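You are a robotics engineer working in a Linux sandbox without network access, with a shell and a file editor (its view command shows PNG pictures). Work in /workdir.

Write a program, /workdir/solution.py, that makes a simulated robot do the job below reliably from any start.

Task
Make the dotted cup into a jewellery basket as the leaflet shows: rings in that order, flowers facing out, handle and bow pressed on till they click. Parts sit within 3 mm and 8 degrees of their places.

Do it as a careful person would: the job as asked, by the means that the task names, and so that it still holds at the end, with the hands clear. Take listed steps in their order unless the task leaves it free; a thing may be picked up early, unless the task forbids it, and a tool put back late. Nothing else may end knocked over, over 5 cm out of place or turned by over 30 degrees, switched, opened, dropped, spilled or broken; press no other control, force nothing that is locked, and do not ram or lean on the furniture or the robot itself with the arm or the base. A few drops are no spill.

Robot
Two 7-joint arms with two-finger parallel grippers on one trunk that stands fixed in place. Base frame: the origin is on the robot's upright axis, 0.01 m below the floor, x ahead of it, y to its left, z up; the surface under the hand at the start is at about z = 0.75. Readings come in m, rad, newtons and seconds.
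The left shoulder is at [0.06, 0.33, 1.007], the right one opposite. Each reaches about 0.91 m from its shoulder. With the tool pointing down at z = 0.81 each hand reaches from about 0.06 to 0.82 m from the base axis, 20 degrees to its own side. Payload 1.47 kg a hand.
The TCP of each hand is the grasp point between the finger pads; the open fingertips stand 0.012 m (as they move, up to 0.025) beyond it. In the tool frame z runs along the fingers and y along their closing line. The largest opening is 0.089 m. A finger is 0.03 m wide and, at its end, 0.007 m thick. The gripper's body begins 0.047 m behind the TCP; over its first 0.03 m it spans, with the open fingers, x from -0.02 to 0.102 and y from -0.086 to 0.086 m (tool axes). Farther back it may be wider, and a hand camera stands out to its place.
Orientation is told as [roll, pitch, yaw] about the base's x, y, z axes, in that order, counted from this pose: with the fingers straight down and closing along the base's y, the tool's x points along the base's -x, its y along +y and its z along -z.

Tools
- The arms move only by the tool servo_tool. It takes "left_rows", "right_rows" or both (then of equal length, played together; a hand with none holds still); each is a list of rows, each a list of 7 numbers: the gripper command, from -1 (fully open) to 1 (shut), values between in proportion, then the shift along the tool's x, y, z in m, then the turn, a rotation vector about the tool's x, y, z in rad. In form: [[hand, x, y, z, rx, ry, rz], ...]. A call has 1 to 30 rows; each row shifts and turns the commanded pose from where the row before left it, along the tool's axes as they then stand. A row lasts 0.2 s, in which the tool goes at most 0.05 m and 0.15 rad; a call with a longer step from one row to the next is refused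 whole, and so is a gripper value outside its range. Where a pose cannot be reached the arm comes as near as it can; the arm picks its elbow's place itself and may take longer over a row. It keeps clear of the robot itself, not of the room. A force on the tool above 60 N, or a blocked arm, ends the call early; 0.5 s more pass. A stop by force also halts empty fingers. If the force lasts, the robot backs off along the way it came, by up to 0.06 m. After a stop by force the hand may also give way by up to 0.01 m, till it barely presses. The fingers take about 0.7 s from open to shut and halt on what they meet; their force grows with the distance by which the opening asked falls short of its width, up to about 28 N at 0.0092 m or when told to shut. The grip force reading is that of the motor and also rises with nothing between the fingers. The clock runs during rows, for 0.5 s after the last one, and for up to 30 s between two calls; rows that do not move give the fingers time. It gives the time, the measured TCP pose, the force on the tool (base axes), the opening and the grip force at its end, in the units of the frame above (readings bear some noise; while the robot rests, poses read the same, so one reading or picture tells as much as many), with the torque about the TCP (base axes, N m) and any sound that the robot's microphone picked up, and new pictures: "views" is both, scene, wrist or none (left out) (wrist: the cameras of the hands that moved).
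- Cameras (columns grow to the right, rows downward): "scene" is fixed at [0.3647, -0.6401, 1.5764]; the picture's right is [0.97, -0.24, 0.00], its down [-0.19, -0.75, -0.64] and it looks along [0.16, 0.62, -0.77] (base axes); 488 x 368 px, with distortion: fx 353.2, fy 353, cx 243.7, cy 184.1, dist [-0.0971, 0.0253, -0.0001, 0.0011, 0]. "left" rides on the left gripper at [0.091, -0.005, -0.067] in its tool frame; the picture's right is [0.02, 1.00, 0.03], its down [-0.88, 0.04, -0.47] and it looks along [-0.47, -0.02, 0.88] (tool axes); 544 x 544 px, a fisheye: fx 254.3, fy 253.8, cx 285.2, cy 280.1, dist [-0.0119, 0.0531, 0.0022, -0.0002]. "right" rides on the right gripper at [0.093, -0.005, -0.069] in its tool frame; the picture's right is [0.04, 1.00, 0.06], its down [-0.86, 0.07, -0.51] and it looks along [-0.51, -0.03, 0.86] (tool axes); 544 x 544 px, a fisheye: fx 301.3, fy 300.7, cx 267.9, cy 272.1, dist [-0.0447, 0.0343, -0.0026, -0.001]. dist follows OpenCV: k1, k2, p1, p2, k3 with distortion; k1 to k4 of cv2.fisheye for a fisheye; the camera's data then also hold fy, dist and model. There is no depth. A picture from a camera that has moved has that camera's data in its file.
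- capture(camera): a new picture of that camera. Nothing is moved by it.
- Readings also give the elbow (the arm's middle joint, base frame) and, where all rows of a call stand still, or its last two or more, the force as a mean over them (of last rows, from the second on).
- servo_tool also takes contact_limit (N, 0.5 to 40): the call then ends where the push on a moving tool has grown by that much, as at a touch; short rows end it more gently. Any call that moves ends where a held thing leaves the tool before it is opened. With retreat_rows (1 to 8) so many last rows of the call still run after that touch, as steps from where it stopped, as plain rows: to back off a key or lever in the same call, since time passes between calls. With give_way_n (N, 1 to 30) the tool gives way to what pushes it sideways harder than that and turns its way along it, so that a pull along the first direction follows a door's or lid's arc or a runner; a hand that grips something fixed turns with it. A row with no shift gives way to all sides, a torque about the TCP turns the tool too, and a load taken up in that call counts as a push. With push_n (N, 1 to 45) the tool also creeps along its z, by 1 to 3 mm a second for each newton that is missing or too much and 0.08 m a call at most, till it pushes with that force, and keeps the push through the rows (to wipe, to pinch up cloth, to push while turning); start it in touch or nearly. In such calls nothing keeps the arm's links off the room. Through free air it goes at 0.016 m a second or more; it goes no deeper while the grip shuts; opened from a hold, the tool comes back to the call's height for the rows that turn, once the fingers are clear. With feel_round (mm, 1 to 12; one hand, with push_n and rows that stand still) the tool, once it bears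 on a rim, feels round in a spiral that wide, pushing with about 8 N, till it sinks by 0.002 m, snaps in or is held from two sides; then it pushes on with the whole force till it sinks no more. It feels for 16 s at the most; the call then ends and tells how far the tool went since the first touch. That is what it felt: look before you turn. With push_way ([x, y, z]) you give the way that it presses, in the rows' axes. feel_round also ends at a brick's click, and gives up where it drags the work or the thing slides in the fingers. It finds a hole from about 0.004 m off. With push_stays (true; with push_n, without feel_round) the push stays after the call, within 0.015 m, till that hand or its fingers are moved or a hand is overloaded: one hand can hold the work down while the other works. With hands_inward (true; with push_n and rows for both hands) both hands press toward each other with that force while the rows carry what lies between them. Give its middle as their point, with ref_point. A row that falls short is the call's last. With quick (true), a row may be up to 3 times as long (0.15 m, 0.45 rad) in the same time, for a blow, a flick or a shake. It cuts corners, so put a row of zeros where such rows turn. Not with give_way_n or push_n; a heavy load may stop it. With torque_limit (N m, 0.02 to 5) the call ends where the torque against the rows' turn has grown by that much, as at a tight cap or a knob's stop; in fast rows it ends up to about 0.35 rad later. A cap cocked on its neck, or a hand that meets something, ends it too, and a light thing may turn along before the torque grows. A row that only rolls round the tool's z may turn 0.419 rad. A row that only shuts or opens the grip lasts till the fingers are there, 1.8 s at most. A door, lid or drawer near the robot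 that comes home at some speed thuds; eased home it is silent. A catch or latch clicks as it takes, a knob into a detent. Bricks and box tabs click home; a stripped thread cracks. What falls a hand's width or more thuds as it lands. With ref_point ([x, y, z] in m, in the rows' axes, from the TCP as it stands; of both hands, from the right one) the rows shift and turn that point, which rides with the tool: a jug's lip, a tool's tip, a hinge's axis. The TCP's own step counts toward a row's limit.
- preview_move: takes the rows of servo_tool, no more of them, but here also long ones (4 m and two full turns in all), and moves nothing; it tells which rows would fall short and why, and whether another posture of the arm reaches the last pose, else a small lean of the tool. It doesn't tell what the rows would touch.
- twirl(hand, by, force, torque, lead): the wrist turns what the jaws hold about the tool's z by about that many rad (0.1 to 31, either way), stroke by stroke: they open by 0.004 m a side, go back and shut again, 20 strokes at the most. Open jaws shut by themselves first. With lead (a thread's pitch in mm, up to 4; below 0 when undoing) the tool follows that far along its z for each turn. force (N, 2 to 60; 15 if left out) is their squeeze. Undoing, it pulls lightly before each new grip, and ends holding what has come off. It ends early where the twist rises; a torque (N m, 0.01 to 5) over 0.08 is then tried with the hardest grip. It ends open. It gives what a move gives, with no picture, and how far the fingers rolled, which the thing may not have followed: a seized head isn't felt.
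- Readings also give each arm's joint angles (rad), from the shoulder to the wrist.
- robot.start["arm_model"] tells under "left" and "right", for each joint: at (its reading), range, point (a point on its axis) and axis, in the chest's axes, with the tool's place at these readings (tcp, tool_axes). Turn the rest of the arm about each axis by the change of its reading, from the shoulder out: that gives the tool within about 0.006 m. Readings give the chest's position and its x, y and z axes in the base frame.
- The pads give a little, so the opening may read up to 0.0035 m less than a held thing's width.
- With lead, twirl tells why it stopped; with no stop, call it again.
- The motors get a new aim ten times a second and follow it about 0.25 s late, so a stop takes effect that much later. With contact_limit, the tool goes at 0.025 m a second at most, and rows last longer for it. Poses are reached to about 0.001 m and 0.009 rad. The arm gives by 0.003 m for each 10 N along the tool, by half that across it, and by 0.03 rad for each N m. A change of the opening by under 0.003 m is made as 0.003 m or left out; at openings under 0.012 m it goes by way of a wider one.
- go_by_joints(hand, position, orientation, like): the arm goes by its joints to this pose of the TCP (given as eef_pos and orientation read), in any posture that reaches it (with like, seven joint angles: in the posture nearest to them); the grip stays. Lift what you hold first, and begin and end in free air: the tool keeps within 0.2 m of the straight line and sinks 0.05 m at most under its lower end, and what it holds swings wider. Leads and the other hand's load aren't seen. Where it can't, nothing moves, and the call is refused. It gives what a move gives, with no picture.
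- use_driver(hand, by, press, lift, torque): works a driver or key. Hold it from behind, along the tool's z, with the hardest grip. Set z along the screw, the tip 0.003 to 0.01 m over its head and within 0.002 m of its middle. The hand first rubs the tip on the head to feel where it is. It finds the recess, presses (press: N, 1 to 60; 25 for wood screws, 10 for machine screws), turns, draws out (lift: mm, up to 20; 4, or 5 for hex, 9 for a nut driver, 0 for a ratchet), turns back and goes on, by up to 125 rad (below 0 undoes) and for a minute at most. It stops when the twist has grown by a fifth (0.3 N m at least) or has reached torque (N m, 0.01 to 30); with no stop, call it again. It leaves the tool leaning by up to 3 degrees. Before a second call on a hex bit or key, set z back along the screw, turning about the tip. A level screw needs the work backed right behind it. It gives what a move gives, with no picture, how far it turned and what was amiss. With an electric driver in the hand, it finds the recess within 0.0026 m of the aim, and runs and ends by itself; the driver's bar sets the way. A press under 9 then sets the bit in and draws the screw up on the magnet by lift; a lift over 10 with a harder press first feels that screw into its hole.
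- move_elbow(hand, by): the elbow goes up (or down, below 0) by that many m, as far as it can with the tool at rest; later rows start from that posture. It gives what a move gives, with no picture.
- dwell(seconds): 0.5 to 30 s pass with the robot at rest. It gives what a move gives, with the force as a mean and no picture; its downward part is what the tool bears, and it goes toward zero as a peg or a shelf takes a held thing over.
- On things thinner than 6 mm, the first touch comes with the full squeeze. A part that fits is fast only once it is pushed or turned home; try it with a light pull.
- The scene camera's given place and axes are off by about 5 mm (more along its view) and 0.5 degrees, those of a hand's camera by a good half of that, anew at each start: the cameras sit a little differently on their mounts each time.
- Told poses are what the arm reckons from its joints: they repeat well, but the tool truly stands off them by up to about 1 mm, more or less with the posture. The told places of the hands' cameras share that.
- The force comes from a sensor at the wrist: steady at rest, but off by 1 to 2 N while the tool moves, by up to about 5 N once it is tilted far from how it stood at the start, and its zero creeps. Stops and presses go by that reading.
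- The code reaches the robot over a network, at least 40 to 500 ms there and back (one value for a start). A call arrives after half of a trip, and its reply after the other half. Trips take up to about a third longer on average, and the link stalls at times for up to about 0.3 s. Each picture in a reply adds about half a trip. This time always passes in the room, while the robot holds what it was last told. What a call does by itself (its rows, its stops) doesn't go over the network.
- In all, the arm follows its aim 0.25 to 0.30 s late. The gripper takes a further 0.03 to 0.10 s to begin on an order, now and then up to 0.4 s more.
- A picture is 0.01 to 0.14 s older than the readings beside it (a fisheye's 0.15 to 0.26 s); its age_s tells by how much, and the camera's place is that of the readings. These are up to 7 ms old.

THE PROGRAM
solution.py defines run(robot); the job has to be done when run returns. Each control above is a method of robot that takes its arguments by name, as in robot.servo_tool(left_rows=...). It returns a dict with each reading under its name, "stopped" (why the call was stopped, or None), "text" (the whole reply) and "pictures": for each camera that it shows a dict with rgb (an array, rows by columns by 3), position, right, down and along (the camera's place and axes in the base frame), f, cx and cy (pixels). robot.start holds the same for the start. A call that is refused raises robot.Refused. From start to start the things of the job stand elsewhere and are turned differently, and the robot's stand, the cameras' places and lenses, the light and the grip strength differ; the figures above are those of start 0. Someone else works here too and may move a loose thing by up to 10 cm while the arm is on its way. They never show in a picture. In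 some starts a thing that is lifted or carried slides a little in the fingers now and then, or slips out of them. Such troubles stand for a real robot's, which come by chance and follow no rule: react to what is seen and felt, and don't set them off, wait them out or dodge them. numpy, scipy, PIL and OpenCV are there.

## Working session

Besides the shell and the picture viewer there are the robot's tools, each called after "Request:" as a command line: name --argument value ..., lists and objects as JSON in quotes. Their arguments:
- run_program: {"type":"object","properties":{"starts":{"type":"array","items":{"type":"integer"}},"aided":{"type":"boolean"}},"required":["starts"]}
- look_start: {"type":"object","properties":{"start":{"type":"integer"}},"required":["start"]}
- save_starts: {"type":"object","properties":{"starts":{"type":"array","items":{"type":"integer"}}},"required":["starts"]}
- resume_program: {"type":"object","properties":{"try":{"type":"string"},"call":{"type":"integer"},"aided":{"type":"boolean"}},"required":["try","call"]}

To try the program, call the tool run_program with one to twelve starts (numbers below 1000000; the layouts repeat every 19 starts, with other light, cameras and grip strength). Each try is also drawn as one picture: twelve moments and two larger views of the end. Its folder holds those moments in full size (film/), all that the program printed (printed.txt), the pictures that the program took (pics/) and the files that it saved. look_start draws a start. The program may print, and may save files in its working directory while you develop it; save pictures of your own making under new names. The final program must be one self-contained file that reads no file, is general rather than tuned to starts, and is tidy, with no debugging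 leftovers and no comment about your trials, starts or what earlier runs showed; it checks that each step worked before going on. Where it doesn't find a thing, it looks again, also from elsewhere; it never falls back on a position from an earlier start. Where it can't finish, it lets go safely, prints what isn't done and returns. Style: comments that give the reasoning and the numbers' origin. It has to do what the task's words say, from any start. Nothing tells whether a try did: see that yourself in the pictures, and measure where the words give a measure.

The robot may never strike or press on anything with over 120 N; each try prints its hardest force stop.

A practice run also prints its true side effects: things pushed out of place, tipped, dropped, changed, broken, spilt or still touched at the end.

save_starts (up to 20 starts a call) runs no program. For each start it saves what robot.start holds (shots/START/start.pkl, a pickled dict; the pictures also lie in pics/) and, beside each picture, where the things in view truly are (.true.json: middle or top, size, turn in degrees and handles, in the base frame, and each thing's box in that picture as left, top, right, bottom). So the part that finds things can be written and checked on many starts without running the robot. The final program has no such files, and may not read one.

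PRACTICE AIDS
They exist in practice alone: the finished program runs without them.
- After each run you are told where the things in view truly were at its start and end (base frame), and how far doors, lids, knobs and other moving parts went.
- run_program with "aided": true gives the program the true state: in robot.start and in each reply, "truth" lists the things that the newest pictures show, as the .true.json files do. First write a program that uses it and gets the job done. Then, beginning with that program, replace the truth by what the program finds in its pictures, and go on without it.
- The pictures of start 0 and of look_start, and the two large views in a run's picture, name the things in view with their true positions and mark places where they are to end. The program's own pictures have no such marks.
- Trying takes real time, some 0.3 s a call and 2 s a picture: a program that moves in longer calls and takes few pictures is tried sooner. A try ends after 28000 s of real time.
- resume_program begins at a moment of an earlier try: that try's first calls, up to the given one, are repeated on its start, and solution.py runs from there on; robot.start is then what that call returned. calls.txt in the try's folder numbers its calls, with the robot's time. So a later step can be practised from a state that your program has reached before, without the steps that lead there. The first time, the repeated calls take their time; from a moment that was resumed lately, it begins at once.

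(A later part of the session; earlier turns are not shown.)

```bash
cd /workdir; ls runs runs/007*; grep -v "^joints want" runs/007*/printed.txt | cut -c1-150
```

```text
runs:
002_start13
003_start17
004_start17
005_start17
006_start17
007_start0
007_start13
007_start17
007_start8

runs/007_start0:
calls.txt
film
film.png
log.pkl
pics
printed.txt
solution.py

runs/007_start13:
calls.txt
film
film.png
log.pkl
pics
printed.txt
solution.py

runs/007_start17:
calls.txt
film
film.png
log.pkl
pics
printed.txt
solution.py

runs/007_start8:
calls.txt
film
film.png
log.pkl
pics
printed.txt
solution.py
runs/007_start0/printed.txt:above 107.5 [0.38, -0.0003, 0.781] [0.004, 0.0, 1.199] [0.0, 0.3, -0.5] 0.0 22.5 None
runs/007_start0/printed.txt:stopped stopped in row 11 (left hand): the force on the tool changed by as much as was asked; the commanded pose now lies 
runs/007_start0/printed.txt:short left [0.38  0.    0.769] [0.0049 0.0055]
runs/007_start0/printed.txt:touch 110.2 [0.3808, -0.0001, 0.7738] [-0.005, -0.002, 1.199] [0.1, 0.3, 0.3] 0.0 22.4 stopped in row 11 (left hand): the 
runs/007_start0/printed.txt:0.749
runs/007_start0/printed.txt:touch 111.3 [0.3809, -0.0002, 0.7738] [-0.007, -0.002, 1.199] [0.3, 0.2, 0.1] 0.0 22.8 None
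runs/007_start0/printed.txt:more 112.7 [0.3809, -0.0002, 0.7738] [-0.007, -0.002, 1.199] [0.3, 0.2, 0.0] 0.0 22.8 None
runs/007_start0/printed.txt:more 113.9 [0.381, -0.0003, 0.7737] [-0.005, 0.0, 1.199] [0.0, 0.6, 2.6] 0.0 23.3 None
runs/007_start0/printed.txt:more 115.2 [0.381, -0.0003, 0.7737] [-0.005, 0.0, 1.199] [-0.1, 0.7, 2.7] 0.0 23.4 None
runs/007_start0/printed.txt:up 116.6 [0.3791, 0.0004, 0.9289] [-0.003, 0.002, 1.199] [0.2, 0.3, -0.4] 0.0 22.5 None
runs/007_start0/printed.txt:still 117.4 [0.3793, 0.0002, 0.9288] [-0.002, 0.002, 1.199] [0.4, 0.1, -0.2] 0.0 22.7 None
runs/007_start0/printed.txt:still 118.2 [0.3793, 0.0003, 0.9287] [-0.002, 0.002, 1.199] [0.4, 0.1, -0.2] 0.0 22.9 None
runs/007_start0/printed.txt:still 119.1 [0.3793, 0.0002, 0.9288] [-0.002, 0.002, 1.199] [0.4, 0.1, -0.1] 0.0 22.4 None
runs/007_start0/printed.txt:again 119.9 [0.3805, -0.0, 0.9298] [-0.003, 0.002, 1.199] [0.2, 0.2, 0.0] 0.0 22.8 None
runs/007_start0/printed.txt:again 120.7 [0.3795, -0.0, 0.9299] [0.007, -0.006, 1.199] [0.4, 0.1, -0.1] 0.0 22.4 None
runs/007_start0/printed.txt:again 121.6 [0.3805, 0.0003, 0.9298] [-0.002, 0.002, 1.208] [0.2, 0.3, -0.1] 0.0 22.8 None
runs/007_start0/printed.txt:again 122.4 [0.3792, 0.0003, 0.9308] [-0.002, 0.002, 1.199] [0.3, 0.3, -0.1] 0.0 22.1 None
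runs/007_start0/printed.txt:above 188.7 [0.3803, 0.0001, 0.7817] [0.0, 0.0, -1.197] [0.0, 0.1, -0.2] 0.0 22.9 None
runs/007_start0/printed.txt:stopped stopped in row 10 (right hand): the force on the tool changed by as much as was asked; the commanded pose now lies
runs/007_start0/printed.txt:short right [0.38  0.    0.769] [0.0051 0.0022]
runs/007_start0/printed.txt:touch 191.3 [0.3799, -0.0004, 0.7741] [0.002, 0.0, -1.199] [0.2, -0.4, 0.3] 0.0 22.8 stopped in row 10 (right hand): the f
runs/007_start0/printed.txt:0.749
runs/007_start0/printed.txt:touch 192.4 [0.3799, -0.0003, 0.7741] [0.002, 0.0, -1.199] [0.2, 0.0, 0.2] 0.0 23.0 None
runs/007_start0/printed.txt:more 193.7 [0.3799, -0.0003, 0.7741] [0.002, 0.0, -1.199] [0.1, -0.1, 0.1] 0.0 22.5 None
runs/007_start0/printed.txt:more 194.9 [0.3799, -0.0003, 0.7741] [0.002, 0.0, -1.199] [-0.4, -0.8, 2.5] 0.0 23.0 None
runs/007_start0/printed.txt:more 196.2 [0.3799, -0.0003, 0.7741] [0.002, 0.0, -1.199] [-0.5, -0.6, 2.8] 0.0 23.1 None
runs/007_start0/printed.txt:up 197.6 [0.3802, 0.0007, 0.9284] [-0.003, 0.002, -1.199] [0.0, -0.3, -0.3] 0.0 22.6 None
runs/007_start0/printed.txt:still 198.5 [0.3804, 0.001, 0.9284] [-0.005, 0.0, -1.199] [0.1, -0.2, 0.0] 0.0 22.3 None
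runs/007_start0/printed.txt:still 199.3 [0.3804, 0.0009, 0.9283] [-0.005, 0.0, -1.199] [0.0, -0.4, -0.1] 0.0 22.9 None
runs/007_start0/printed.txt:still 200.1 [0.3804, 0.0009, 0.9283] [-0.005, 0.0, -1.199] [-0.1, -0.1, -0.2] 0.0 22.8 None
runs/007_start0/printed.txt:again 201.0 [0.38, -0.0007, 0.9305] [0.002, -0.003, -1.209] [0.3, -0.1, 0.1] 0.0 22.9 None
runs/007_start0/printed.txt:again 201.8 [0.38, 0.0004, 0.9293] [-0.005, 0.0, -1.199] [0.3, 0.1, 0.0] 0.0 22.6 None
runs/007_start0/printed.txt:again 202.6 [0.3795, 0.0001, 0.9302] [0.007, 0.002, -1.199] [0.1, 0.0, -0.3] 0.0 22.2 None
runs/007_start0/printed.txt:again 203.5 [0.3809, -0.0, 0.9306] [-0.003, 0.002, -1.199] [0.3, -0.4, 0.0] 0.0 23.2 None
runs/007_start13/printed.txt:no ik [0.656 0.042 0.93 ] [1.1102230246251565e-16, -0.43633231299858255, 1.5707963267948966]
runs/007_start13/printed.txt:above 111.0 [0.3805, 0.0, 0.7675] [-0.002, 0.0, 1.201] [-0.1, 0.3, 0.1] 0.0 22.1 None
runs/007_start13/printed.txt:stopped stopped in row 9 (left hand): the force on the tool changed by as much as was asked; the commanded pose now lies 
runs/007_start13/printed.txt:short left [0.38  0.    0.756] [0.0041 0.0032]
runs/007_start13/printed.txt:touch 113.5 [0.3808, -0.0004, 0.76] [-0.003, 0.0, 1.201] [0.0, 0.0, 0.7] 0.0 23.1 stopped in row 9 (left hand): the force
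runs/007_start13/printed.txt:0.736
runs/007_start13/printed.txt:touch 114.6 [0.3808, -0.0004, 0.76] [-0.003, 0.0, 1.201] [-0.1, 0.1, 0.3] 0.0 22.9 None
runs/007_start13/printed.txt:more 116.2 [0.3808, -0.0004, 0.76] [-0.003, 0.0, 1.201] [-0.4, 0.1, 0.5] 0.0 22.6 None
runs/007_start13/printed.txt:more 117.5 [0.3808, -0.0004, 0.76] [-0.003, 0.0, 1.201] [-0.7, 0.6, 2.9] 0.0 22.7 None
runs/007_start13/printed.txt:more 118.8 [0.3808, -0.0004, 0.76] [-0.003, 0.0, 1.201] [-0.7, 0.6, 2.9] 0.0 23.3 None
runs/007_start13/printed.txt:up 120.6 [0.3798, -0.0001, 0.9289] [-0.005, 0.0, 1.201] [0.0, 0.2, 0.0] 0.0 22.5 None
runs/007_start13/printed.txt:still 121.5 [0.3801, -0.0003, 0.9286] [-0.003, 0.0, 1.201] [0.0, 0.1, 0.2] 0.0 23.0 None
runs/007_start13/printed.txt:still 122.4 [0.3801, -0.0003, 0.9286] [-0.003, 0.0, 1.201] [-0.1, 0.0, 0.1] 0.0 22.6 None
runs/007_start13/printed.txt:still 123.3 [0.3801, -0.0003, 0.9286] [-0.003, 0.0, 1.201] [-0.3, 0.0, 0.1] 0.0 22.9 None
runs/007_start13/printed.txt:again 124.2 [0.38, -0.0002, 0.9298] [-0.003, 0.0, 1.201] [-0.1, 0.0, 0.0] 0.0 22.8 None
runs/007_start13/printed.txt:again 125.1 [0.3799, 0.0002, 0.9298] [0.009, 0.0, 1.194] [0.0, -0.1, 0.0] 0.0 22.2 None
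runs/007_start13/printed.txt:again 126.0 [0.3796, 0.0001, 0.9307] [-0.004, 0.0, 1.2] [-0.1, -0.3, 0.2] 0.0 22.2 None
runs/007_start13/printed.txt:again 127.0 [0.3807, 0.0007, 0.9299] [-0.004, 0.0, 1.2] [-0.1, -0.2, 0.4] 0.0 22.5 None
runs/007_start13/printed.txt:short right [0.694 0.028 0.839] [0.0024 0.0058]
runs/007_start13/printed.txt:short right [0.694 0.028 0.93 ] [0.0031 0.008 ]
runs/007_start13/printed.txt:no ik [0.636      0.07664102 0.93      ] [0.0, 0.0, 2.094395102393196]
runs/007_start13/printed.txt:no ik [0.656 0.042 0.93 ] [-1.1102230246251565e-16, -0.43633231299858255, -1.5707963267948966]
runs/007_start13/printed.txt:above 190.0 [0.3792, -0.0005, 0.768] [0.0, -0.002, -1.199] [-0.2, 0.6, -0.2] 0.0 22.3 None
runs/007_start13/printed.txt:stopped stopped in row 12 (right hand): the force on the tool changed by as much as was asked; the commanded pose now lie
runs/007_start13/printed.txt:short right [0.38  0.    0.756] [0.0044 0.0041]
runs/007_start13/printed.txt:touch 193.0 [0.3807, -0.0008, 0.7603] [-0.002, -0.002, -1.197] [-0.5, 0.4, 0.1] 0.0 22.7 stopped in row 12 (right hand): 
runs/007_start13/printed.txt:0.736
runs/007_start13/printed.txt:touch 194.2 [0.3807, -0.0007, 0.7603] [-0.002, -0.001, -1.199] [-0.5, 0.4, 0.0] 0.0 22.5 None
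runs/007_start13/printed.txt:more 195.7 [0.3807, -0.0007, 0.7603] [0.0, -0.001, -1.199] [-0.5, 0.5, 0.0] 0.0 22.8 None
runs/007_start13/printed.txt:more 197.0 [0.3808, -0.0007, 0.7603] [0.0, 0.0, -1.197] [-0.9, 0.1, 2.5] 0.0 22.5 None
runs/007_start13/printed.txt:more 198.3 [0.3808, -0.0007, 0.7603] [0.0, 0.0, -1.197] [-0.9, 0.2, 2.5] 0.0 22.7 None
runs/007_start13/printed.txt:short right [0.38 0.   0.93] [0.0023 0.0078]
runs/007_start13/printed.txt:up 200.9 [0.3806, 0.0002, 0.9278] [-0.005, 0.0, -1.206] [-0.2, 0.7, -0.1] 0.0 22.8 None
runs/007_start13/printed.txt:still 201.8 [0.3806, 0.0001, 0.9278] [-0.005, 0.0, -1.206] [-0.3, 0.6, 0.0] 0.0 22.8 None
runs/007_start13/printed.txt:still 202.7 [0.3806, 0.0002, 0.9279] [-0.005, 0.0, -1.206] [-0.3, 0.5, 0.0] 0.0 22.6 None
runs/007_start13/printed.txt:still 203.6 [0.3806, 0.0002, 0.9279] [-0.005, 0.0, -1.206] [-0.1, 0.6, 0.0] 0.0 22.5 None
runs/007_start13/printed.txt:again 204.5 [0.3795, -0.0006, 0.9295] [0.003, 0.0, -1.197] [-0.2, 0.5, 0.1] 0.0 22.9 None
runs/007_start13/printed.txt:again 205.4 [0.3803, 0.0014, 0.93] [-0.005, 0.0, -1.197] [0.1, 0.4, -0.4] 0.0 23.3 None
runs/007_start13/printed.txt:again 206.3 [0.3798, -0.0003, 0.9297] [0.004, 0.0, -1.206] [-0.2, 0.8, 0.0] 0.0 22.5 None
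runs/007_start13/printed.txt:again 207.2 [0.3799, -0.0002, 0.93] [0.004, 0.0, -1.197] [0.0, 0.8, 0.0] 0.0 22.4 None
runs/007_start17/printed.txt:above 106.4 [0.3801, -0.0014, 0.7777] [0.002, -0.002, 1.199] [0.3, -0.5, -0.5] 0.0 22.0 None
runs/007_start17/printed.txt:stopped stopped in row 10 (left hand): the force on the tool changed by as much as was asked; the commanded pose now lies
runs/007_start17/printed.txt:short left [0.38  0.    0.766] [0.0044 0.003 ]
runs/007_start17/printed.txt:touch 109.0 [0.3805, -0.0001, 0.7704] [0.002, -0.002, 1.199] [-0.2, 0.0, -0.1] 0.0 22.8 stopped in row 10 (left hand): th
runs/007_start17/printed.txt:0.746
runs/007_start17/printed.txt:touch 110.2 [0.3806, -0.0002, 0.7704] [0.002, -0.002, 1.199] [-0.1, 0.1, 0.0] 0.0 23.1 None
runs/007_start17/printed.txt:more 111.5 [0.3806, -0.0002, 0.7704] [0.002, -0.002, 1.199] [-0.1, 0.2, -0.1] 0.0 22.5 None
runs/007_start17/printed.txt:more 112.8 [0.3806, -0.0002, 0.7704] [0.002, 0.0, 1.199] [-0.6, 0.7, 2.3] 0.0 23.0 None
runs/007_start17/printed.txt:more 114.1 [0.3806, -0.0002, 0.7704] [0.002, 0.0, 1.199] [-0.7, 0.7, 2.3] 0.0 22.8 None
runs/007_start17/printed.txt:short left [0.38 0.   0.93] [0.0023 0.0081]
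runs/007_start17/printed.txt:up 115.5 [0.3788, 0.0017, 0.929] [-0.007, 0.004, 1.199] [0.1, 0.1, -0.4] 0.0 23.3 None
runs/007_start17/printed.txt:still 116.4 [0.3791, 0.0016, 0.9288] [-0.005, 0.004, 1.201] [-0.2, -0.1, -0.2] 0.0 22.4 None
runs/007_start17/printed.txt:still 117.2 [0.3791, 0.0016, 0.9287] [-0.005, 0.004, 1.201] [0.1, -0.1, -0.1] 0.0 23.0 None
runs/007_start17/printed.txt:still 118.1 [0.3791, 0.0016, 0.9287] [-0.005, 0.004, 1.201] [0.0, -0.4, -0.1] 0.0 23.3 None
runs/007_start17/printed.txt:again 118.9 [0.3807, -0.0004, 0.9298] [-0.005, 0.004, 1.201] [-0.2, -0.4, -0.3] 0.0 23.0 None
runs/007_start17/printed.txt:again 119.8 [0.3794, 0.0002, 0.93] [0.002, -0.007, 1.201] [-0.2, -0.5, -0.3] 0.0 22.5 None
runs/007_start17/printed.txt:again 120.7 [0.3806, -0.0004, 0.9299] [0.002, 0.002, 1.201] [0.2, -0.5, -0.2] 0.0 22.7 None
runs/007_start17/printed.txt:again 121.5 [0.3795, 0.0003, 0.9298] [0.002, 0.002, 1.201] [0.1, 0.0, -0.1] 0.0 22.6 None
runs/007_start17/printed.txt:short right [0.658 0.07  0.851] [0.0299 0.0092]
runs/007_start17/printed.txt:no ik [0.62  0.084 0.93 ] [-1.1102230246251565e-16, -0.43633231299858255, -1.5707963267948966]
runs/007_start17/printed.txt:above 186.6 [0.3801, -0.0002, 0.7777] [-0.002, -0.002, -1.197] [0.1, 0.0, -0.1] 0.0 22.7 None
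runs/007_start17/printed.txt:stopped stopped in row 9 (right hand): the force on the tool changed by as much as was asked; the commanded pose now lies
runs/007_start17/printed.txt:short right [0.38  0.    0.766] [0.0048 0.0022]
runs/007_start17/printed.txt:touch 189.1 [0.38, 0.0002, 0.7708] [-0.002, 0.0, -1.199] [-0.4, 0.8, 0.3] 0.0 22.7 stopped in row 9 (right hand): the for
runs/007_start17/printed.txt:0.746
runs/007_start17/printed.txt:touch 190.2 [0.38, 0.0002, 0.7708] [-0.002, 0.0, -1.199] [-0.3, 0.4, 0.0] 0.0 22.6 None
runs/007_start17/printed.txt:more 191.6 [0.3801, 0.0002, 0.7708] [-0.002, 0.0, -1.199] [-0.2, 0.5, 0.1] 0.0 22.5 None
runs/007_start17/printed.txt:more 192.9 [0.3801, 0.0003, 0.7708] [-0.002, 0.0, -1.199] [-0.8, 0.1, 2.6] 0.0 22.6 None
runs/007_start17/printed.txt:more 194.1 [0.3801, 0.0003, 0.7708] [-0.002, 0.0, -1.199] [-0.6, -0.2, 2.7] 0.0 22.9 None
runs/007_start17/printed.txt:up 195.6 [0.3798, -0.0011, 0.9284] [0.0, 0.001, -1.198] [-0.1, -0.2, 0.5] 0.0 22.7 None
runs/007_start17/printed.txt:still 196.4 [0.3801, -0.001, 0.9282] [-0.002, 0.0, -1.199] [-0.1, 0.2, 0.2] 0.0 22.4 None
runs/007_start17/printed.txt:still 197.3 [0.3801, -0.0011, 0.9281] [-0.002, 0.0, -1.199] [-0.2, 0.3, 0.1] 0.0 22.7 None
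runs/007_start17/printed.txt:still 198.2 [0.3801, -0.001, 0.9282] [-0.002, 0.0, -1.199] [-0.2, 0.3, 0.3] 0.0 22.8 None
runs/007_start17/printed.txt:again 199.0 [0.3795, 0.0004, 0.9301] [0.004, 0.007, -1.208] [0.1, 0.2, 0.1] 0.0 22.8 None
runs/007_start17/printed.txt:again 199.9 [0.3801, -0.0009, 0.9303] [-0.002, 0.0, -1.199] [0.6, 0.3, 0.3] 0.0 22.4 None
runs/007_start17/printed.txt:again 200.7 [0.3796, 0.0007, 0.9304] [-0.002, 0.0, -1.199] [0.2, 0.2, -0.2] 0.0 22.3 None
runs/007_start17/printed.txt:again 201.6 [0.3803, 0.0, 0.9291] [0.003, -0.005, -1.199] [-0.2, 0.1, 0.3] 0.0 23.0 None
runs/007_start8/printed.txt:no ik [0.645 0.005 0.93 ] [1.1102230246251565e-16, -0.43633231299858255, 1.5707963267948966]
runs/007_start8/printed.txt:above 113.3 [0.3798, -0.0001, 0.7714] [0.003, -0.002, 1.199] [-0.3, -0.1, 0.0] 0.0 14.8 None
runs/007_start8/printed.txt:stopped stopped in row 10 (left hand): the force on the tool changed by as much as was asked; the commanded pose now lies 
runs/007_start8/printed.txt:short left [0.38  0.    0.759] [0.0045 0.0022]
runs/007_start8/printed.txt:touch 116.0 [0.38, 0.0002, 0.7635] [0.002, 0.0, 1.199] [-0.4, -0.2, 0.2] 0.0 15.1 stopped in row 10 (left hand): the force
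runs/007_start8/printed.txt:0.739
runs/007_start8/printed.txt:touch 117.2 [0.38, 0.0002, 0.7635] [0.002, 0.0, 1.199] [-0.2, -0.1, 0.0] 0.0 15.0 None
runs/007_start8/printed.txt:more 118.9 [0.38, 0.0002, 0.7635] [0.002, 0.0, 1.199] [-0.2, -0.1, 0.0] 0.0 14.7 None
runs/007_start8/printed.txt:more 120.2 [0.3802, -0.0, 0.7634] [0.002, 0.0, 1.199] [-0.4, 0.0, 2.2] 0.0 14.8 None
runs/007_start8/printed.txt:more 121.6 [0.3802, -0.0, 0.7634] [0.002, 0.0, 1.199] [-0.3, 0.4, 2.5] 0.0 15.3 None
runs/007_start8/printed.txt:up 123.5 [0.3795, 0.001, 0.929] [0.002, 0.0, 1.199] [-0.1, -0.1, -0.1] 0.0 14.6 None
runs/007_start8/printed.txt:still 124.4 [0.3792, 0.0006, 0.9286] [0.002, 0.0, 1.199] [-0.3, 0.1, -0.3] 0.0 14.5 None
runs/007_start8/printed.txt:still 125.3 [0.3792, 0.0006, 0.9286] [0.002, 0.0, 1.199] [-0.2, 0.2, -0.4] 0.0 14.9 None
runs/007_start8/printed.txt:still 126.3 [0.3792, 0.0006, 0.9286] [0.002, 0.0, 1.199] [-0.1, 0.1, -0.4] 0.0 14.6 None
runs/007_start8/printed.txt:again 127.2 [0.3796, -0.0003, 0.9297] [0.002, 0.0, 1.204] [-0.1, 0.2, -0.2] 0.0 14.4 None
runs/007_start8/printed.txt:again 128.2 [0.3808, 0.0004, 0.93] [-0.005, 0.006, 1.199] [-0.5, 0.2, -0.7] 0.0 14.8 None
runs/007_start8/printed.txt:again 129.1 [0.3797, 0.0002, 0.9301] [0.002, -0.005, 1.201] [0.0, -0.1, -0.7] 0.0 14.9 None
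runs/007_start8/printed.txt:again 130.1 [0.3803, -0.0008, 0.9299] [-0.005, 0.0, 1.201] [0.1, 0.1, -0.3] 0.0 13.8 None
runs/007_start8/printed.txt:short right [0.625 0.04  0.93 ] [0.0024 0.0078]
runs/007_start8/printed.txt:no ik [0.645 0.005 0.93 ] [-1.1102230246251565e-16, -0.43633231299858255, -1.5707963267948966]
runs/007_start8/printed.txt:above 202.7 [0.3801, -0.0002, 0.7712] [-0.002, -0.002, -1.201] [0.0, -0.1, -0.1] 0.0 15.0 None
runs/007_start8/printed.txt:stopped stopped in row 11 (right hand): the force on the tool changed by as much as was asked; the commanded pose now lies
runs/007_start8/printed.txt:short right [0.38  0.    0.759] [0.0053 0.002 ]
runs/007_start8/printed.txt:touch 205.7 [0.3803, 0.0004, 0.7643] [0.0, -0.002, -1.2] [-0.3, -0.1, 0.9] 0.0 14.7 stopped in row 11 (right hand): the fo
runs/007_start8/printed.txt:0.739
runs/007_start8/printed.txt:touch 206.8 [0.3804, 0.0004, 0.7643] [0.0, -0.002, -1.2] [0.0, 0.0, 0.5] 0.0 15.0 None
runs/007_start8/printed.txt:more 208.5 [0.3804, 0.0004, 0.7643] [0.0, -0.002, -1.2] [-0.1, -0.1, 0.4] 0.0 15.1 None
runs/007_start8/printed.txt:more 209.8 [0.3806, 0.0006, 0.7643] [0.002, 0.0, -1.2] [0.0, -0.1, 2.8] 0.0 15.3 None
runs/007_start8/printed.txt:more 211.2 [0.3806, 0.0006, 0.7643] [0.002, 0.0, -1.2] [0.2, 0.2, 2.8] 0.0 15.1 None
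runs/007_start8/printed.txt:short right [0.38 0.   0.93] [0.0023 0.0062]
runs/007_start8/printed.txt:up 213.7 [0.3797, -0.0005, 0.9278] [0.002, 0.005, -1.197] [0.1, -0.2, 0.0] 0.0 15.7 None
runs/007_start8/printed.txt:still 214.6 [0.3799, -0.0009, 0.9276] [0.002, 0.005, -1.199] [-0.1, 0.2, 0.1] 0.0 15.0 None
runs/007_start8/printed.txt:still 215.6 [0.38, -0.0009, 0.9276] [0.002, 0.005, -1.199] [-0.1, 0.0, 0.2] 0.0 14.9 None
runs/007_start8/printed.txt:still 216.5 [0.38, -0.0009, 0.9276] [0.002, 0.005, -1.199] [-0.1, 0.1, 0.1] 0.0 15.1 None
runs/007_start8/printed.txt:again 217.4 [0.3807, 0.0006, 0.9294] [-0.005, -0.003, -1.199] [0.2, -0.1, 0.3] 0.0 14.8 None
runs/007_start8/printed.txt:again 218.4 [0.3796, 0.0001, 0.9303] [0.003, -0.003, -1.199] [0.2, 0.0, 0.1] 0.0 15.3 None
runs/007_start8/printed.txt:again 219.5 [0.3795, -0.0003, 0.9295] [0.002, 0.005, -1.199] [0.1, 0.0, 0.0] 0.0 15.2 None
runs/007_start8/printed.txt:again 220.4 [0.3804, 0.0007, 0.9301] [-0.002, 0.0, -1.204] [-0.6, 0.3, -0.4] 0.0 14.7 None
```

```bash
cd /workdir; ls; ls dev runs; cat dev/base.py; cat dev/cam.py
```

```text
dev
pics
runs
shots
solution.py
start0
tmp
dev:
base.py
cam.py
e1.py
e2.py
e3.py
e4.py
e5.py
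mont.py
truths.py

runs:
002_start13
003_start17
004_start17
005_start17
006_start17
007_start0
007_start13
007_start17
007_start8
import numpy as np, cv2, time, pickle
from scipy.spatial.transform import Rotation as Rot

R0 = np.diag([-1.0, 1.0, -1.0])
def unit(v):
    v = np.asarray(v, float); return v / np.linalg.norm(v)
def rz(a): return Rot.from_rotvec([0, 0, a]).as_matrix()
def ry(a): return Rot.from_rotvec([0, a, 0]).as_matrix()
def rx(a): return Rot.from_rotvec([a, 0, 0]).as_matrix()

class Bot:
    def __init__(s, robot):
        s.r = robot; s.last = robot.start
        s.grip = {h: 1 - 2 * robot.start[h + '_gripper_width'] / 0.0888 for h in ('left', 'right')}
        s.grip = {h: float(np.clip(g, -1, 1)) for h, g in s.grip.items()}
        s.truth = {}
        s.note(robot.start)
        s.mount = {}
        for h in ('left', 'right'):
            pic = robot.start.get('pictures', {}).get(h)
            if pic is None: pic = s.cap(h)
            p, R = s.pose(h)
            s.mount[h] = (R.T @ (pic['position'] - p), R.T @ np.array([pic['right'], pic['down'], pic['along']]).T)
    def note(s, rep):
        for t in rep.get('truth', []) or []:
            if isinstance(t, dict): s.truth[t['name']] = t
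    def pose(s, h):
        return np.array(s.last[h + '_eef_pos']), Rot.from_euler('xyz', s.last[h + '_orientation']).as_matrix() @ R0
    def cap(s, cam):
        rep = s.r.capture(camera=cam); s.note(rep); return rep['pictures'][cam]
    def rows(s, h, p1, R1, step=0.04, turn=0.14, frm=None):
        p, R = frm or s.pose(h)
        rv = Rot.from_matrix(R.T @ R1).as_rotvec()
        n = max(1, int(np.ceil(max(np.linalg.norm(p1 - p) / step, np.linalg.norm(rv) / turn))))
        out = []
        for i in range(n):
            Ri = R @ Rot.from_rotvec(rv * i / n).as_matrix()
            out.append([s.grip[h]] + list(map(float, Ri.T @ (p1 - p) / n)) + list(map(float, rv / n)))
        return out
    def servo(s, h, rows, **kw):
        s.last = s.r.servo_tool(**{h + '_rows': rows}, **kw); s.note(s.last); return s.last
    def move(s, h, p1, R1=None, step=0.04, turn=0.14, **kw):
        p1 = np.asarray(p1, float)
        if R1 is None: R1 = s.pose(h)[1]
        rows = s.rows(h, p1, R1, step, turn)
        for i in range(0, len(rows), 30):
            s.servo(h, rows[i:i + 30], **kw)
            if s.last['stopped']: print('stopped', s.last['stopped']); break
        p, R = s.pose(h)
        e = np.linalg.norm(p - p1), np.linalg.norm(Rot.from_matrix(R.T @ R1).as_rotvec())
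        if e[0] > 0.002 or e[1] > 0.02: print('short', h, np.round(p1, 3), np.round(e, 4))
        return s.last
    def jaws(s, h, w):
        s.grip[h] = float(np.clip(1 - 2 * w / 0.0888, -1, 1))
        return s.servo(h, [[s.grip[h], 0, 0, 0, 0, 0, 0]])
    def cam_pose(s, h, eye, target, down_hint):
        a = unit(np.asarray(target) - eye); r = unit(np.cross(down_hint, a)); d = np.cross(a, r)
        Rc = np.array([r, d, a]).T
        t, M = s.mount[h]; R = Rc @ M.T
        U, _, Vt = np.linalg.svd(R); R = U @ Vt
        return np.asarray(eye) - R @ t, R

class Kin:
    def __init__(s, start, h):
        m = start['arm_model'][h]
        C = np.array(start['chest axes']).T; c = np.array(start['chest position'])
        s.at = np.array(m['at']); s.lo, s.hi = np.array(m['range']).T
        s.pt = np.array(m['point']) @ C.T + c
        s.ax = np.array([unit(a) for a in m['axis']]) @ C.T
        s.tcp = C @ np.array(m['tcp']) + c
        U, _, Vt = np.linalg.svd(C @ np.array(m['tool_axes']).T); s.R = U @ Vt
    def fk(s, q):
        R = np.eye(3); t = np.zeros(3); pts = []; axs = []
        Rs = Rot.from_rotvec(s.ax * (np.asarray(q) - s.at)[:, None]).as_matrix()
        for i in range(7):
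            pts.append(R @ s.pt[i] + t); axs.append(R @ s.ax[i])
            t = t + R @ (s.pt[i] - Rs[i] @ s.pt[i]); R = R @ Rs[i]
        return R @ s.tcp + t, R @ s.R, np.array(pts), np.array(axs)
    def ik(s, p, R, q0, it=100, j3=None):
        q = np.array(q0, float)
        for _ in range(it):
            pp, RR, pts, axs = s.fk(q)
            e = np.r_[p - pp, Rot.from_matrix(R @ RR.T).as_rotvec() * 0.3]
            J = np.vstack([np.cross(axs, pp - pts).T, axs.T * 0.3])
            if j3 is not None: J[:, 2] = 0; q[2] = j3
            if np.linalg.norm(e) < 1e-5: break
            dq = J.T @ np.linalg.solve(J @ J.T + 1e-4 * np.eye(6), e)
            q = np.clip(q + dq * min(1, 0.3 / max(np.abs(dq).max(), 1e-9)), s.lo, s.hi)
        return q, np.linalg.norm(e)

def euler(R): return [float(a) for a in Rot.from_matrix(R @ R0.T).as_euler('xyz')]
def best_ik(k, h, p, R):
    sh = k.pt[0]; w = p - R[:, 2] * 0.247
    az = np.arctan2(w[1] - sh[1], w[0] - sh[0]) * (1 if h == 'right' else -1)
    out = []
    for j3 in (0, 0.4, -0.4, 0.8, -0.8):
        for j7 in (-2, 0, 2):
            for j5, j6 in ((0, 1), (1.3, 1), (-1.3, 1), (0, -0.6)):
                q, e = k.ik(p, R, [az - j3 * 0.7, 0.5, j3, 1.6, j5, j6, j7], it=40, j3=j3)
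                if e < 1e-4: out.append((abs(j3) + 0.3 * abs(q[4]), q))
        if out: break
    return min(out, key=lambda a: a[0])[1] if out else None
def joints(b, h, p, R):
    k = Kin(b.r.start, h) if 'arm_model' in b.r.start else None
    q = best_ik(k, h, np.asarray(p), R)
    if q is None: print('no ik', p, euler(R)); return False
    try:
        b.last = b.r.go_by_joints(hand=h, position=[float(a) for a in p], orientation=euler(R), like=[float(a) for a in q])
    except b.r.Refused as e:
        print('refused', e); return False
    print('joints want', np.round(q, 2), 'got', b.last[h + '_joint angles'], b.last['time'], b.last['stopped'])
    return True
def tip(w): return 0.012 + np.sqrt(0.055**2 - (w / 2 - 0.0444 + 0.035465)**2) - 0.042039
def frame(z, x):
    z = unit(z); y = unit(np.cross(z, x)); return np.array([np.cross(y, z), y, z]).T
import numpy as np, cv2, json
from PIL import Image, ImageDraw
def unit(v):
    v=np.asarray(v,float); return v/np.linalg.norm(v)
def load(f):
    f=f.replace('.png','').replace('.json','')
    d=json.load(open(f+'.json')); d['rgb']=np.array(Image.open(f+'.png').convert('RGB'))
    for k in('position','right','down','along','dist'): d[k]=np.array(d[k],float)
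    return d
def proj(c,P):
    P=np.asarray(P,float); q=(P-c['position'])@np.array([c['right'],c['down'],c['along']]).T
    x,y,z=q[...,0],q[...,1],q[...,2]; k=c['dist']
    if c['model']=='fisheye':
        r=np.hypot(x,y)+1e-12; t=np.arctan2(r,z); t2=t*t
        s=t*(1+t2*(k[0]+t2*(k[1]+t2*(k[2]+t2*k[3]))))/r
        u,v=x*s,y*s
    else:
        x=x/z;y=y/z;r2=x*x+y*y;s=1+r2*(k[0]+r2*(k[1]+r2*k[4]))
        u=x*s+2*k[2]*x*y+k[3]*(r2+2*x*x); v=y*s+k[2]*(r2+2*y*y)+2*k[3]*x*y
    return np.stack([c['f']*u+c['cx'],c['fy']*v+c['cy']],-1)
def ray(c,uv):
    uv=np.asarray(uv,float); u=(uv[...,0]-c['cx'])/c['f']; v=(uv[...,1]-c['cy'])/c['fy']; k=c['dist']
    d=np.hypot(u,v)+1e-12; t=d.copy()
    for _ in range(12):
        t2=t*t; t=t-(t*(1+t2*(k[0]+t2*(k[1]+t2*(k[2]+t2*k[3]))))-d)/(1+t2*(3*k[0]+t2*(5*k[1]+t2*(7*k[2]+t2*9*k[3]))))
    q=np.stack([np.sin(t)*u/d,np.sin(t)*v/d,np.cos(t)],-1)
    return q@np.array([c['right'],c['down'],c['along']])
def plane(c,o,ex,ey,half=0.03,px=600,grid=0.005,label='',gain=1):
    s=(np.arange(px)+.5)/px*2*half-half
    P=np.asarray(o)+s[None,:,None]*np.asarray(ex)-s[:,None,None]*np.asarray(ey)
    uv=proj(c,P).astype(np.float32)
    im=cv2.remap(c['rgb'],uv[...,0],uv[...,1],cv2.INTER_CUBIC)
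    if gain!=1: im=np.clip(im*float(gain),0,255).astype(np.uint8)
    im=Image.fromarray(im); d=ImageDraw.Draw(im,'RGBA')
    if grid:
        n=int(half/grid)
        for i in range(-n,n+1):
            a=(i*grid+half)/2/half*px
            col=(0,255,255,140 if i==0 else 55)
            d.line([(a,0),(a,px)],fill=col); d.line([(0,a),(px,a)],fill=col)
            d.text((a+1,px-11),f'{i*grid*1000:.0f}',fill=(0,255,0,255)); d.text((1,a-10),f'{-i*grid*1000:.0f}',fill=(0,255,0,255))
    d.text((30,2),label,fill=(0,255,0,255))
    return im
def tile(ims,out,cols=3):
    ims=[Image.fromarray(i) if isinstance(i,np.ndarray) else i for i in ims]
    w=max(i.width for i in ims);h=max(i.height for i in ims)
    W=Image.new('RGB',(w*min(cols,len(ims)),h*((len(ims)+cols-1)//cols)))
    for i,im in enumerate(ims): W.paste(im,((i%cols)*w,(i//cols)*h))
    W.save(out)
```

View /workdir/start0/pics/000_scene.png

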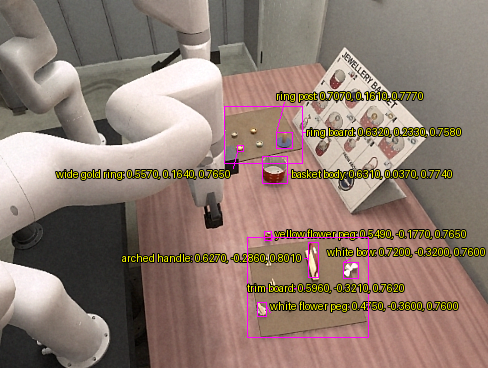

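```bash
cd /workdir; cat dev/mont.py; cat dev/e5.py; python3 dev/mont.py tmp/a.png - 1.0 3 runs/002_start13/pics/004_right.png runs/002_start13/pics/016_right.png runs/004_start17/pics/046_left.png runs/004_start17/pics/051_left.png runs/004_start17/pics/077_left.png runs/004_start17/pics/056_left.png; ls runs/007_start0/pics | head -80
```

```text
import sys
from PIL import Image, ImageDraw
def mont(files,out,box=None,scale=2,cols=4):
    ims=[]
    for f in files:
        im=Image.open(f).convert('RGB')
        if box: im=im.crop(box)
        im=im.resize((int(im.width*scale),int(im.height*scale)),Image.BICUBIC)
        ImageDraw.Draw(im).text((3,3),'/'.join(f.split('/')[-3:]),fill=(0,255,0))
        ims.append(im)
    w=max(i.width for i in ims);h=max(i.height for i in ims)
    W=Image.new('RGB',(w*min(cols,len(ims)),h*((len(ims)+cols-1)//cols)))
    for i,im in enumerate(ims): W.paste(im,((i%cols)*w,(i//cols)*h))
    W.save(out)
if __name__=='__main__':
    out,box,scale,cols=sys.argv[1:5]
    mont(sys.argv[5:],out,None if box=='-' else tuple(map(int,box.split(','))),float(scale),int(cols))
def run(robot):
    b = Bot(robot); log = []
    def cap(h, tag):
        pic = b.cap(h); log.append(dict(tag=tag, hand=h, pic=pic, state={k: v for k, v in b.last.items() if k not in ('pictures',)}, truth=dict(b.truth)))
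    def st(h, tag): 
        L = b.last; print(tag, L['time'], L[h + '_eef_pos'], L[h + '_orientation'], L[h + '_force'], L[h + '_gripper_width'], L[h + '_finger_force'], L['stopped'])
    zt = b.truth['basket body']['foot_top_z'][0]
    for h, sg in (('left', 1), ('right', -1)):
        joints(b, h, [0.36, 0.2 * sg, 0.98], R0)
        for w in (0.0888, 0.0, 0.02, 0.05, 0.0888):
            b.jaws(h, w); b.r.dwell(seconds=0.5); cap(h, 'fingers')
    def look(h, name, views):
        for y, tilt, dz, fwd in views:
            t = b.truth[name]; c = np.array(t['centre']); c[2] = t['foot_top_z'][1]
            R = rz(np.radians(y)) @ ry(-np.radians(tilt)) @ R0
            p = c + np.array([0, 0, 0.02 + dz]) + rz(np.radians(y)) @ np.array([fwd, 0, 0])
            hi = p.copy(); hi[2] = max(0.93, p[2])
            if not joints(b, h, hi, R): continue
            b.move(h, p, R); b.last = b.r.dwell(seconds=0.5)
            cap(h, name)
            b.move(h, hi, R)
    for h, sg in (('left', 1), ('right', -1)):
        look(h, 'basket body', [(20 * sg, 10, 0.03, 0.04), (90 * sg, 0, 0.02, 0.05), (160 * sg, -10, 0.03, 0.06), (240 * sg, 0, 0.02, 0.04), (90 * sg, 25, 0.04, 0.0), (130 * sg, -25, 0.08, 0.12)])
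        if h == 'left':
            look(h, 'ring post', [(40, 25, 0.03, 0.02), (120, 10, 0.02, 0.04), (-100, 10, 0.02, 0.04)])
            look(h, 'blue stone ring', [(40, 15, 0.05, 0.04), (-120, 10, 0.05, 0.04)])
        else:
            look(h, 'arched handle', [(-30, 25, 0.04, 0.0), (-90, 10, 0.03, 0.04), (180, 0, 0.03, 0.1), (100, 0, 0.03, 0.1)])
        R = rz(sg * 1.2) @ R0
        joints(b, h, [0.38, 0.0, 0.93], R); b.jaws(h, 0.0)
        b.move(h, [0.38, 0, zt + 0.032], R); st(h, 'above')
        b.move(h, [0.38, 0, zt + 0.02], R, step=0.001, contact_limit=3); st(h, 'touch'); print(zt)
        b.last = b.r.dwell(seconds=0.5); st(h, 'touch'); cap(h, 'touch')
        for i in range(3):
            b.servo(h, [[1, 0, 0, 0.0005, 0, 0, 0]] + [[1, 0, 0, 0, 0, 0, 0]] * 2); st(h, 'more')
        b.move(h, [0.38, 0, 0.93], R); st(h, 'up')
        for i in range(3):
            b.servo(h, [[1, 0, 0, 0, 0, 0, 0]]); st(h, 'still')
        for i in range(4):
            b.move(h, [0.38, 0, 0.93], R); st(h, 'again')
        b.move(h, [0.33, 0.3 * sg, 1.0], R)
    pickle.dump(log, open('log.pkl', 'wb'))
000_left.json
000_left.png
000_right.json
000_right.png
000_scene.json
000_scene.png
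004_left.json
004_left.png
008_left.json
008_left.png
011_left.json
011_left.png
014_left.json
014_left.png
018_left.json
018_left.png
022_right.json
022_right.png
026_right.json
026_right.png
029_right.json
029_right.png
033_right.json
033_right.png
036_right.json
036_right.png
041_left.json
041_left.png
047_left.json
047_left.png
053_left.json
053_left.png
059_left.json
059_left.png
065_left.json
065_left.png
071_left.json
071_left.png
077_left.json
077_left.png
083_left.json
083_left.png
089_left.json
089_left.png
095_left.json
095_left.png
101_left.json
101_left.png
110_left.json
110_left.png
128_right.json
128_right.png
134_right.json
134_right.png
140_right.json
140_right.png
145_right.json
145_right.png
151_right.json
151_right.png
157_right.json
157_right.png
162_right.json
162_right.png
168_right.json
168_right.png
174_right.json
174_right.png
179_right.json
179_right.png
187_right.json
187_right.png
```

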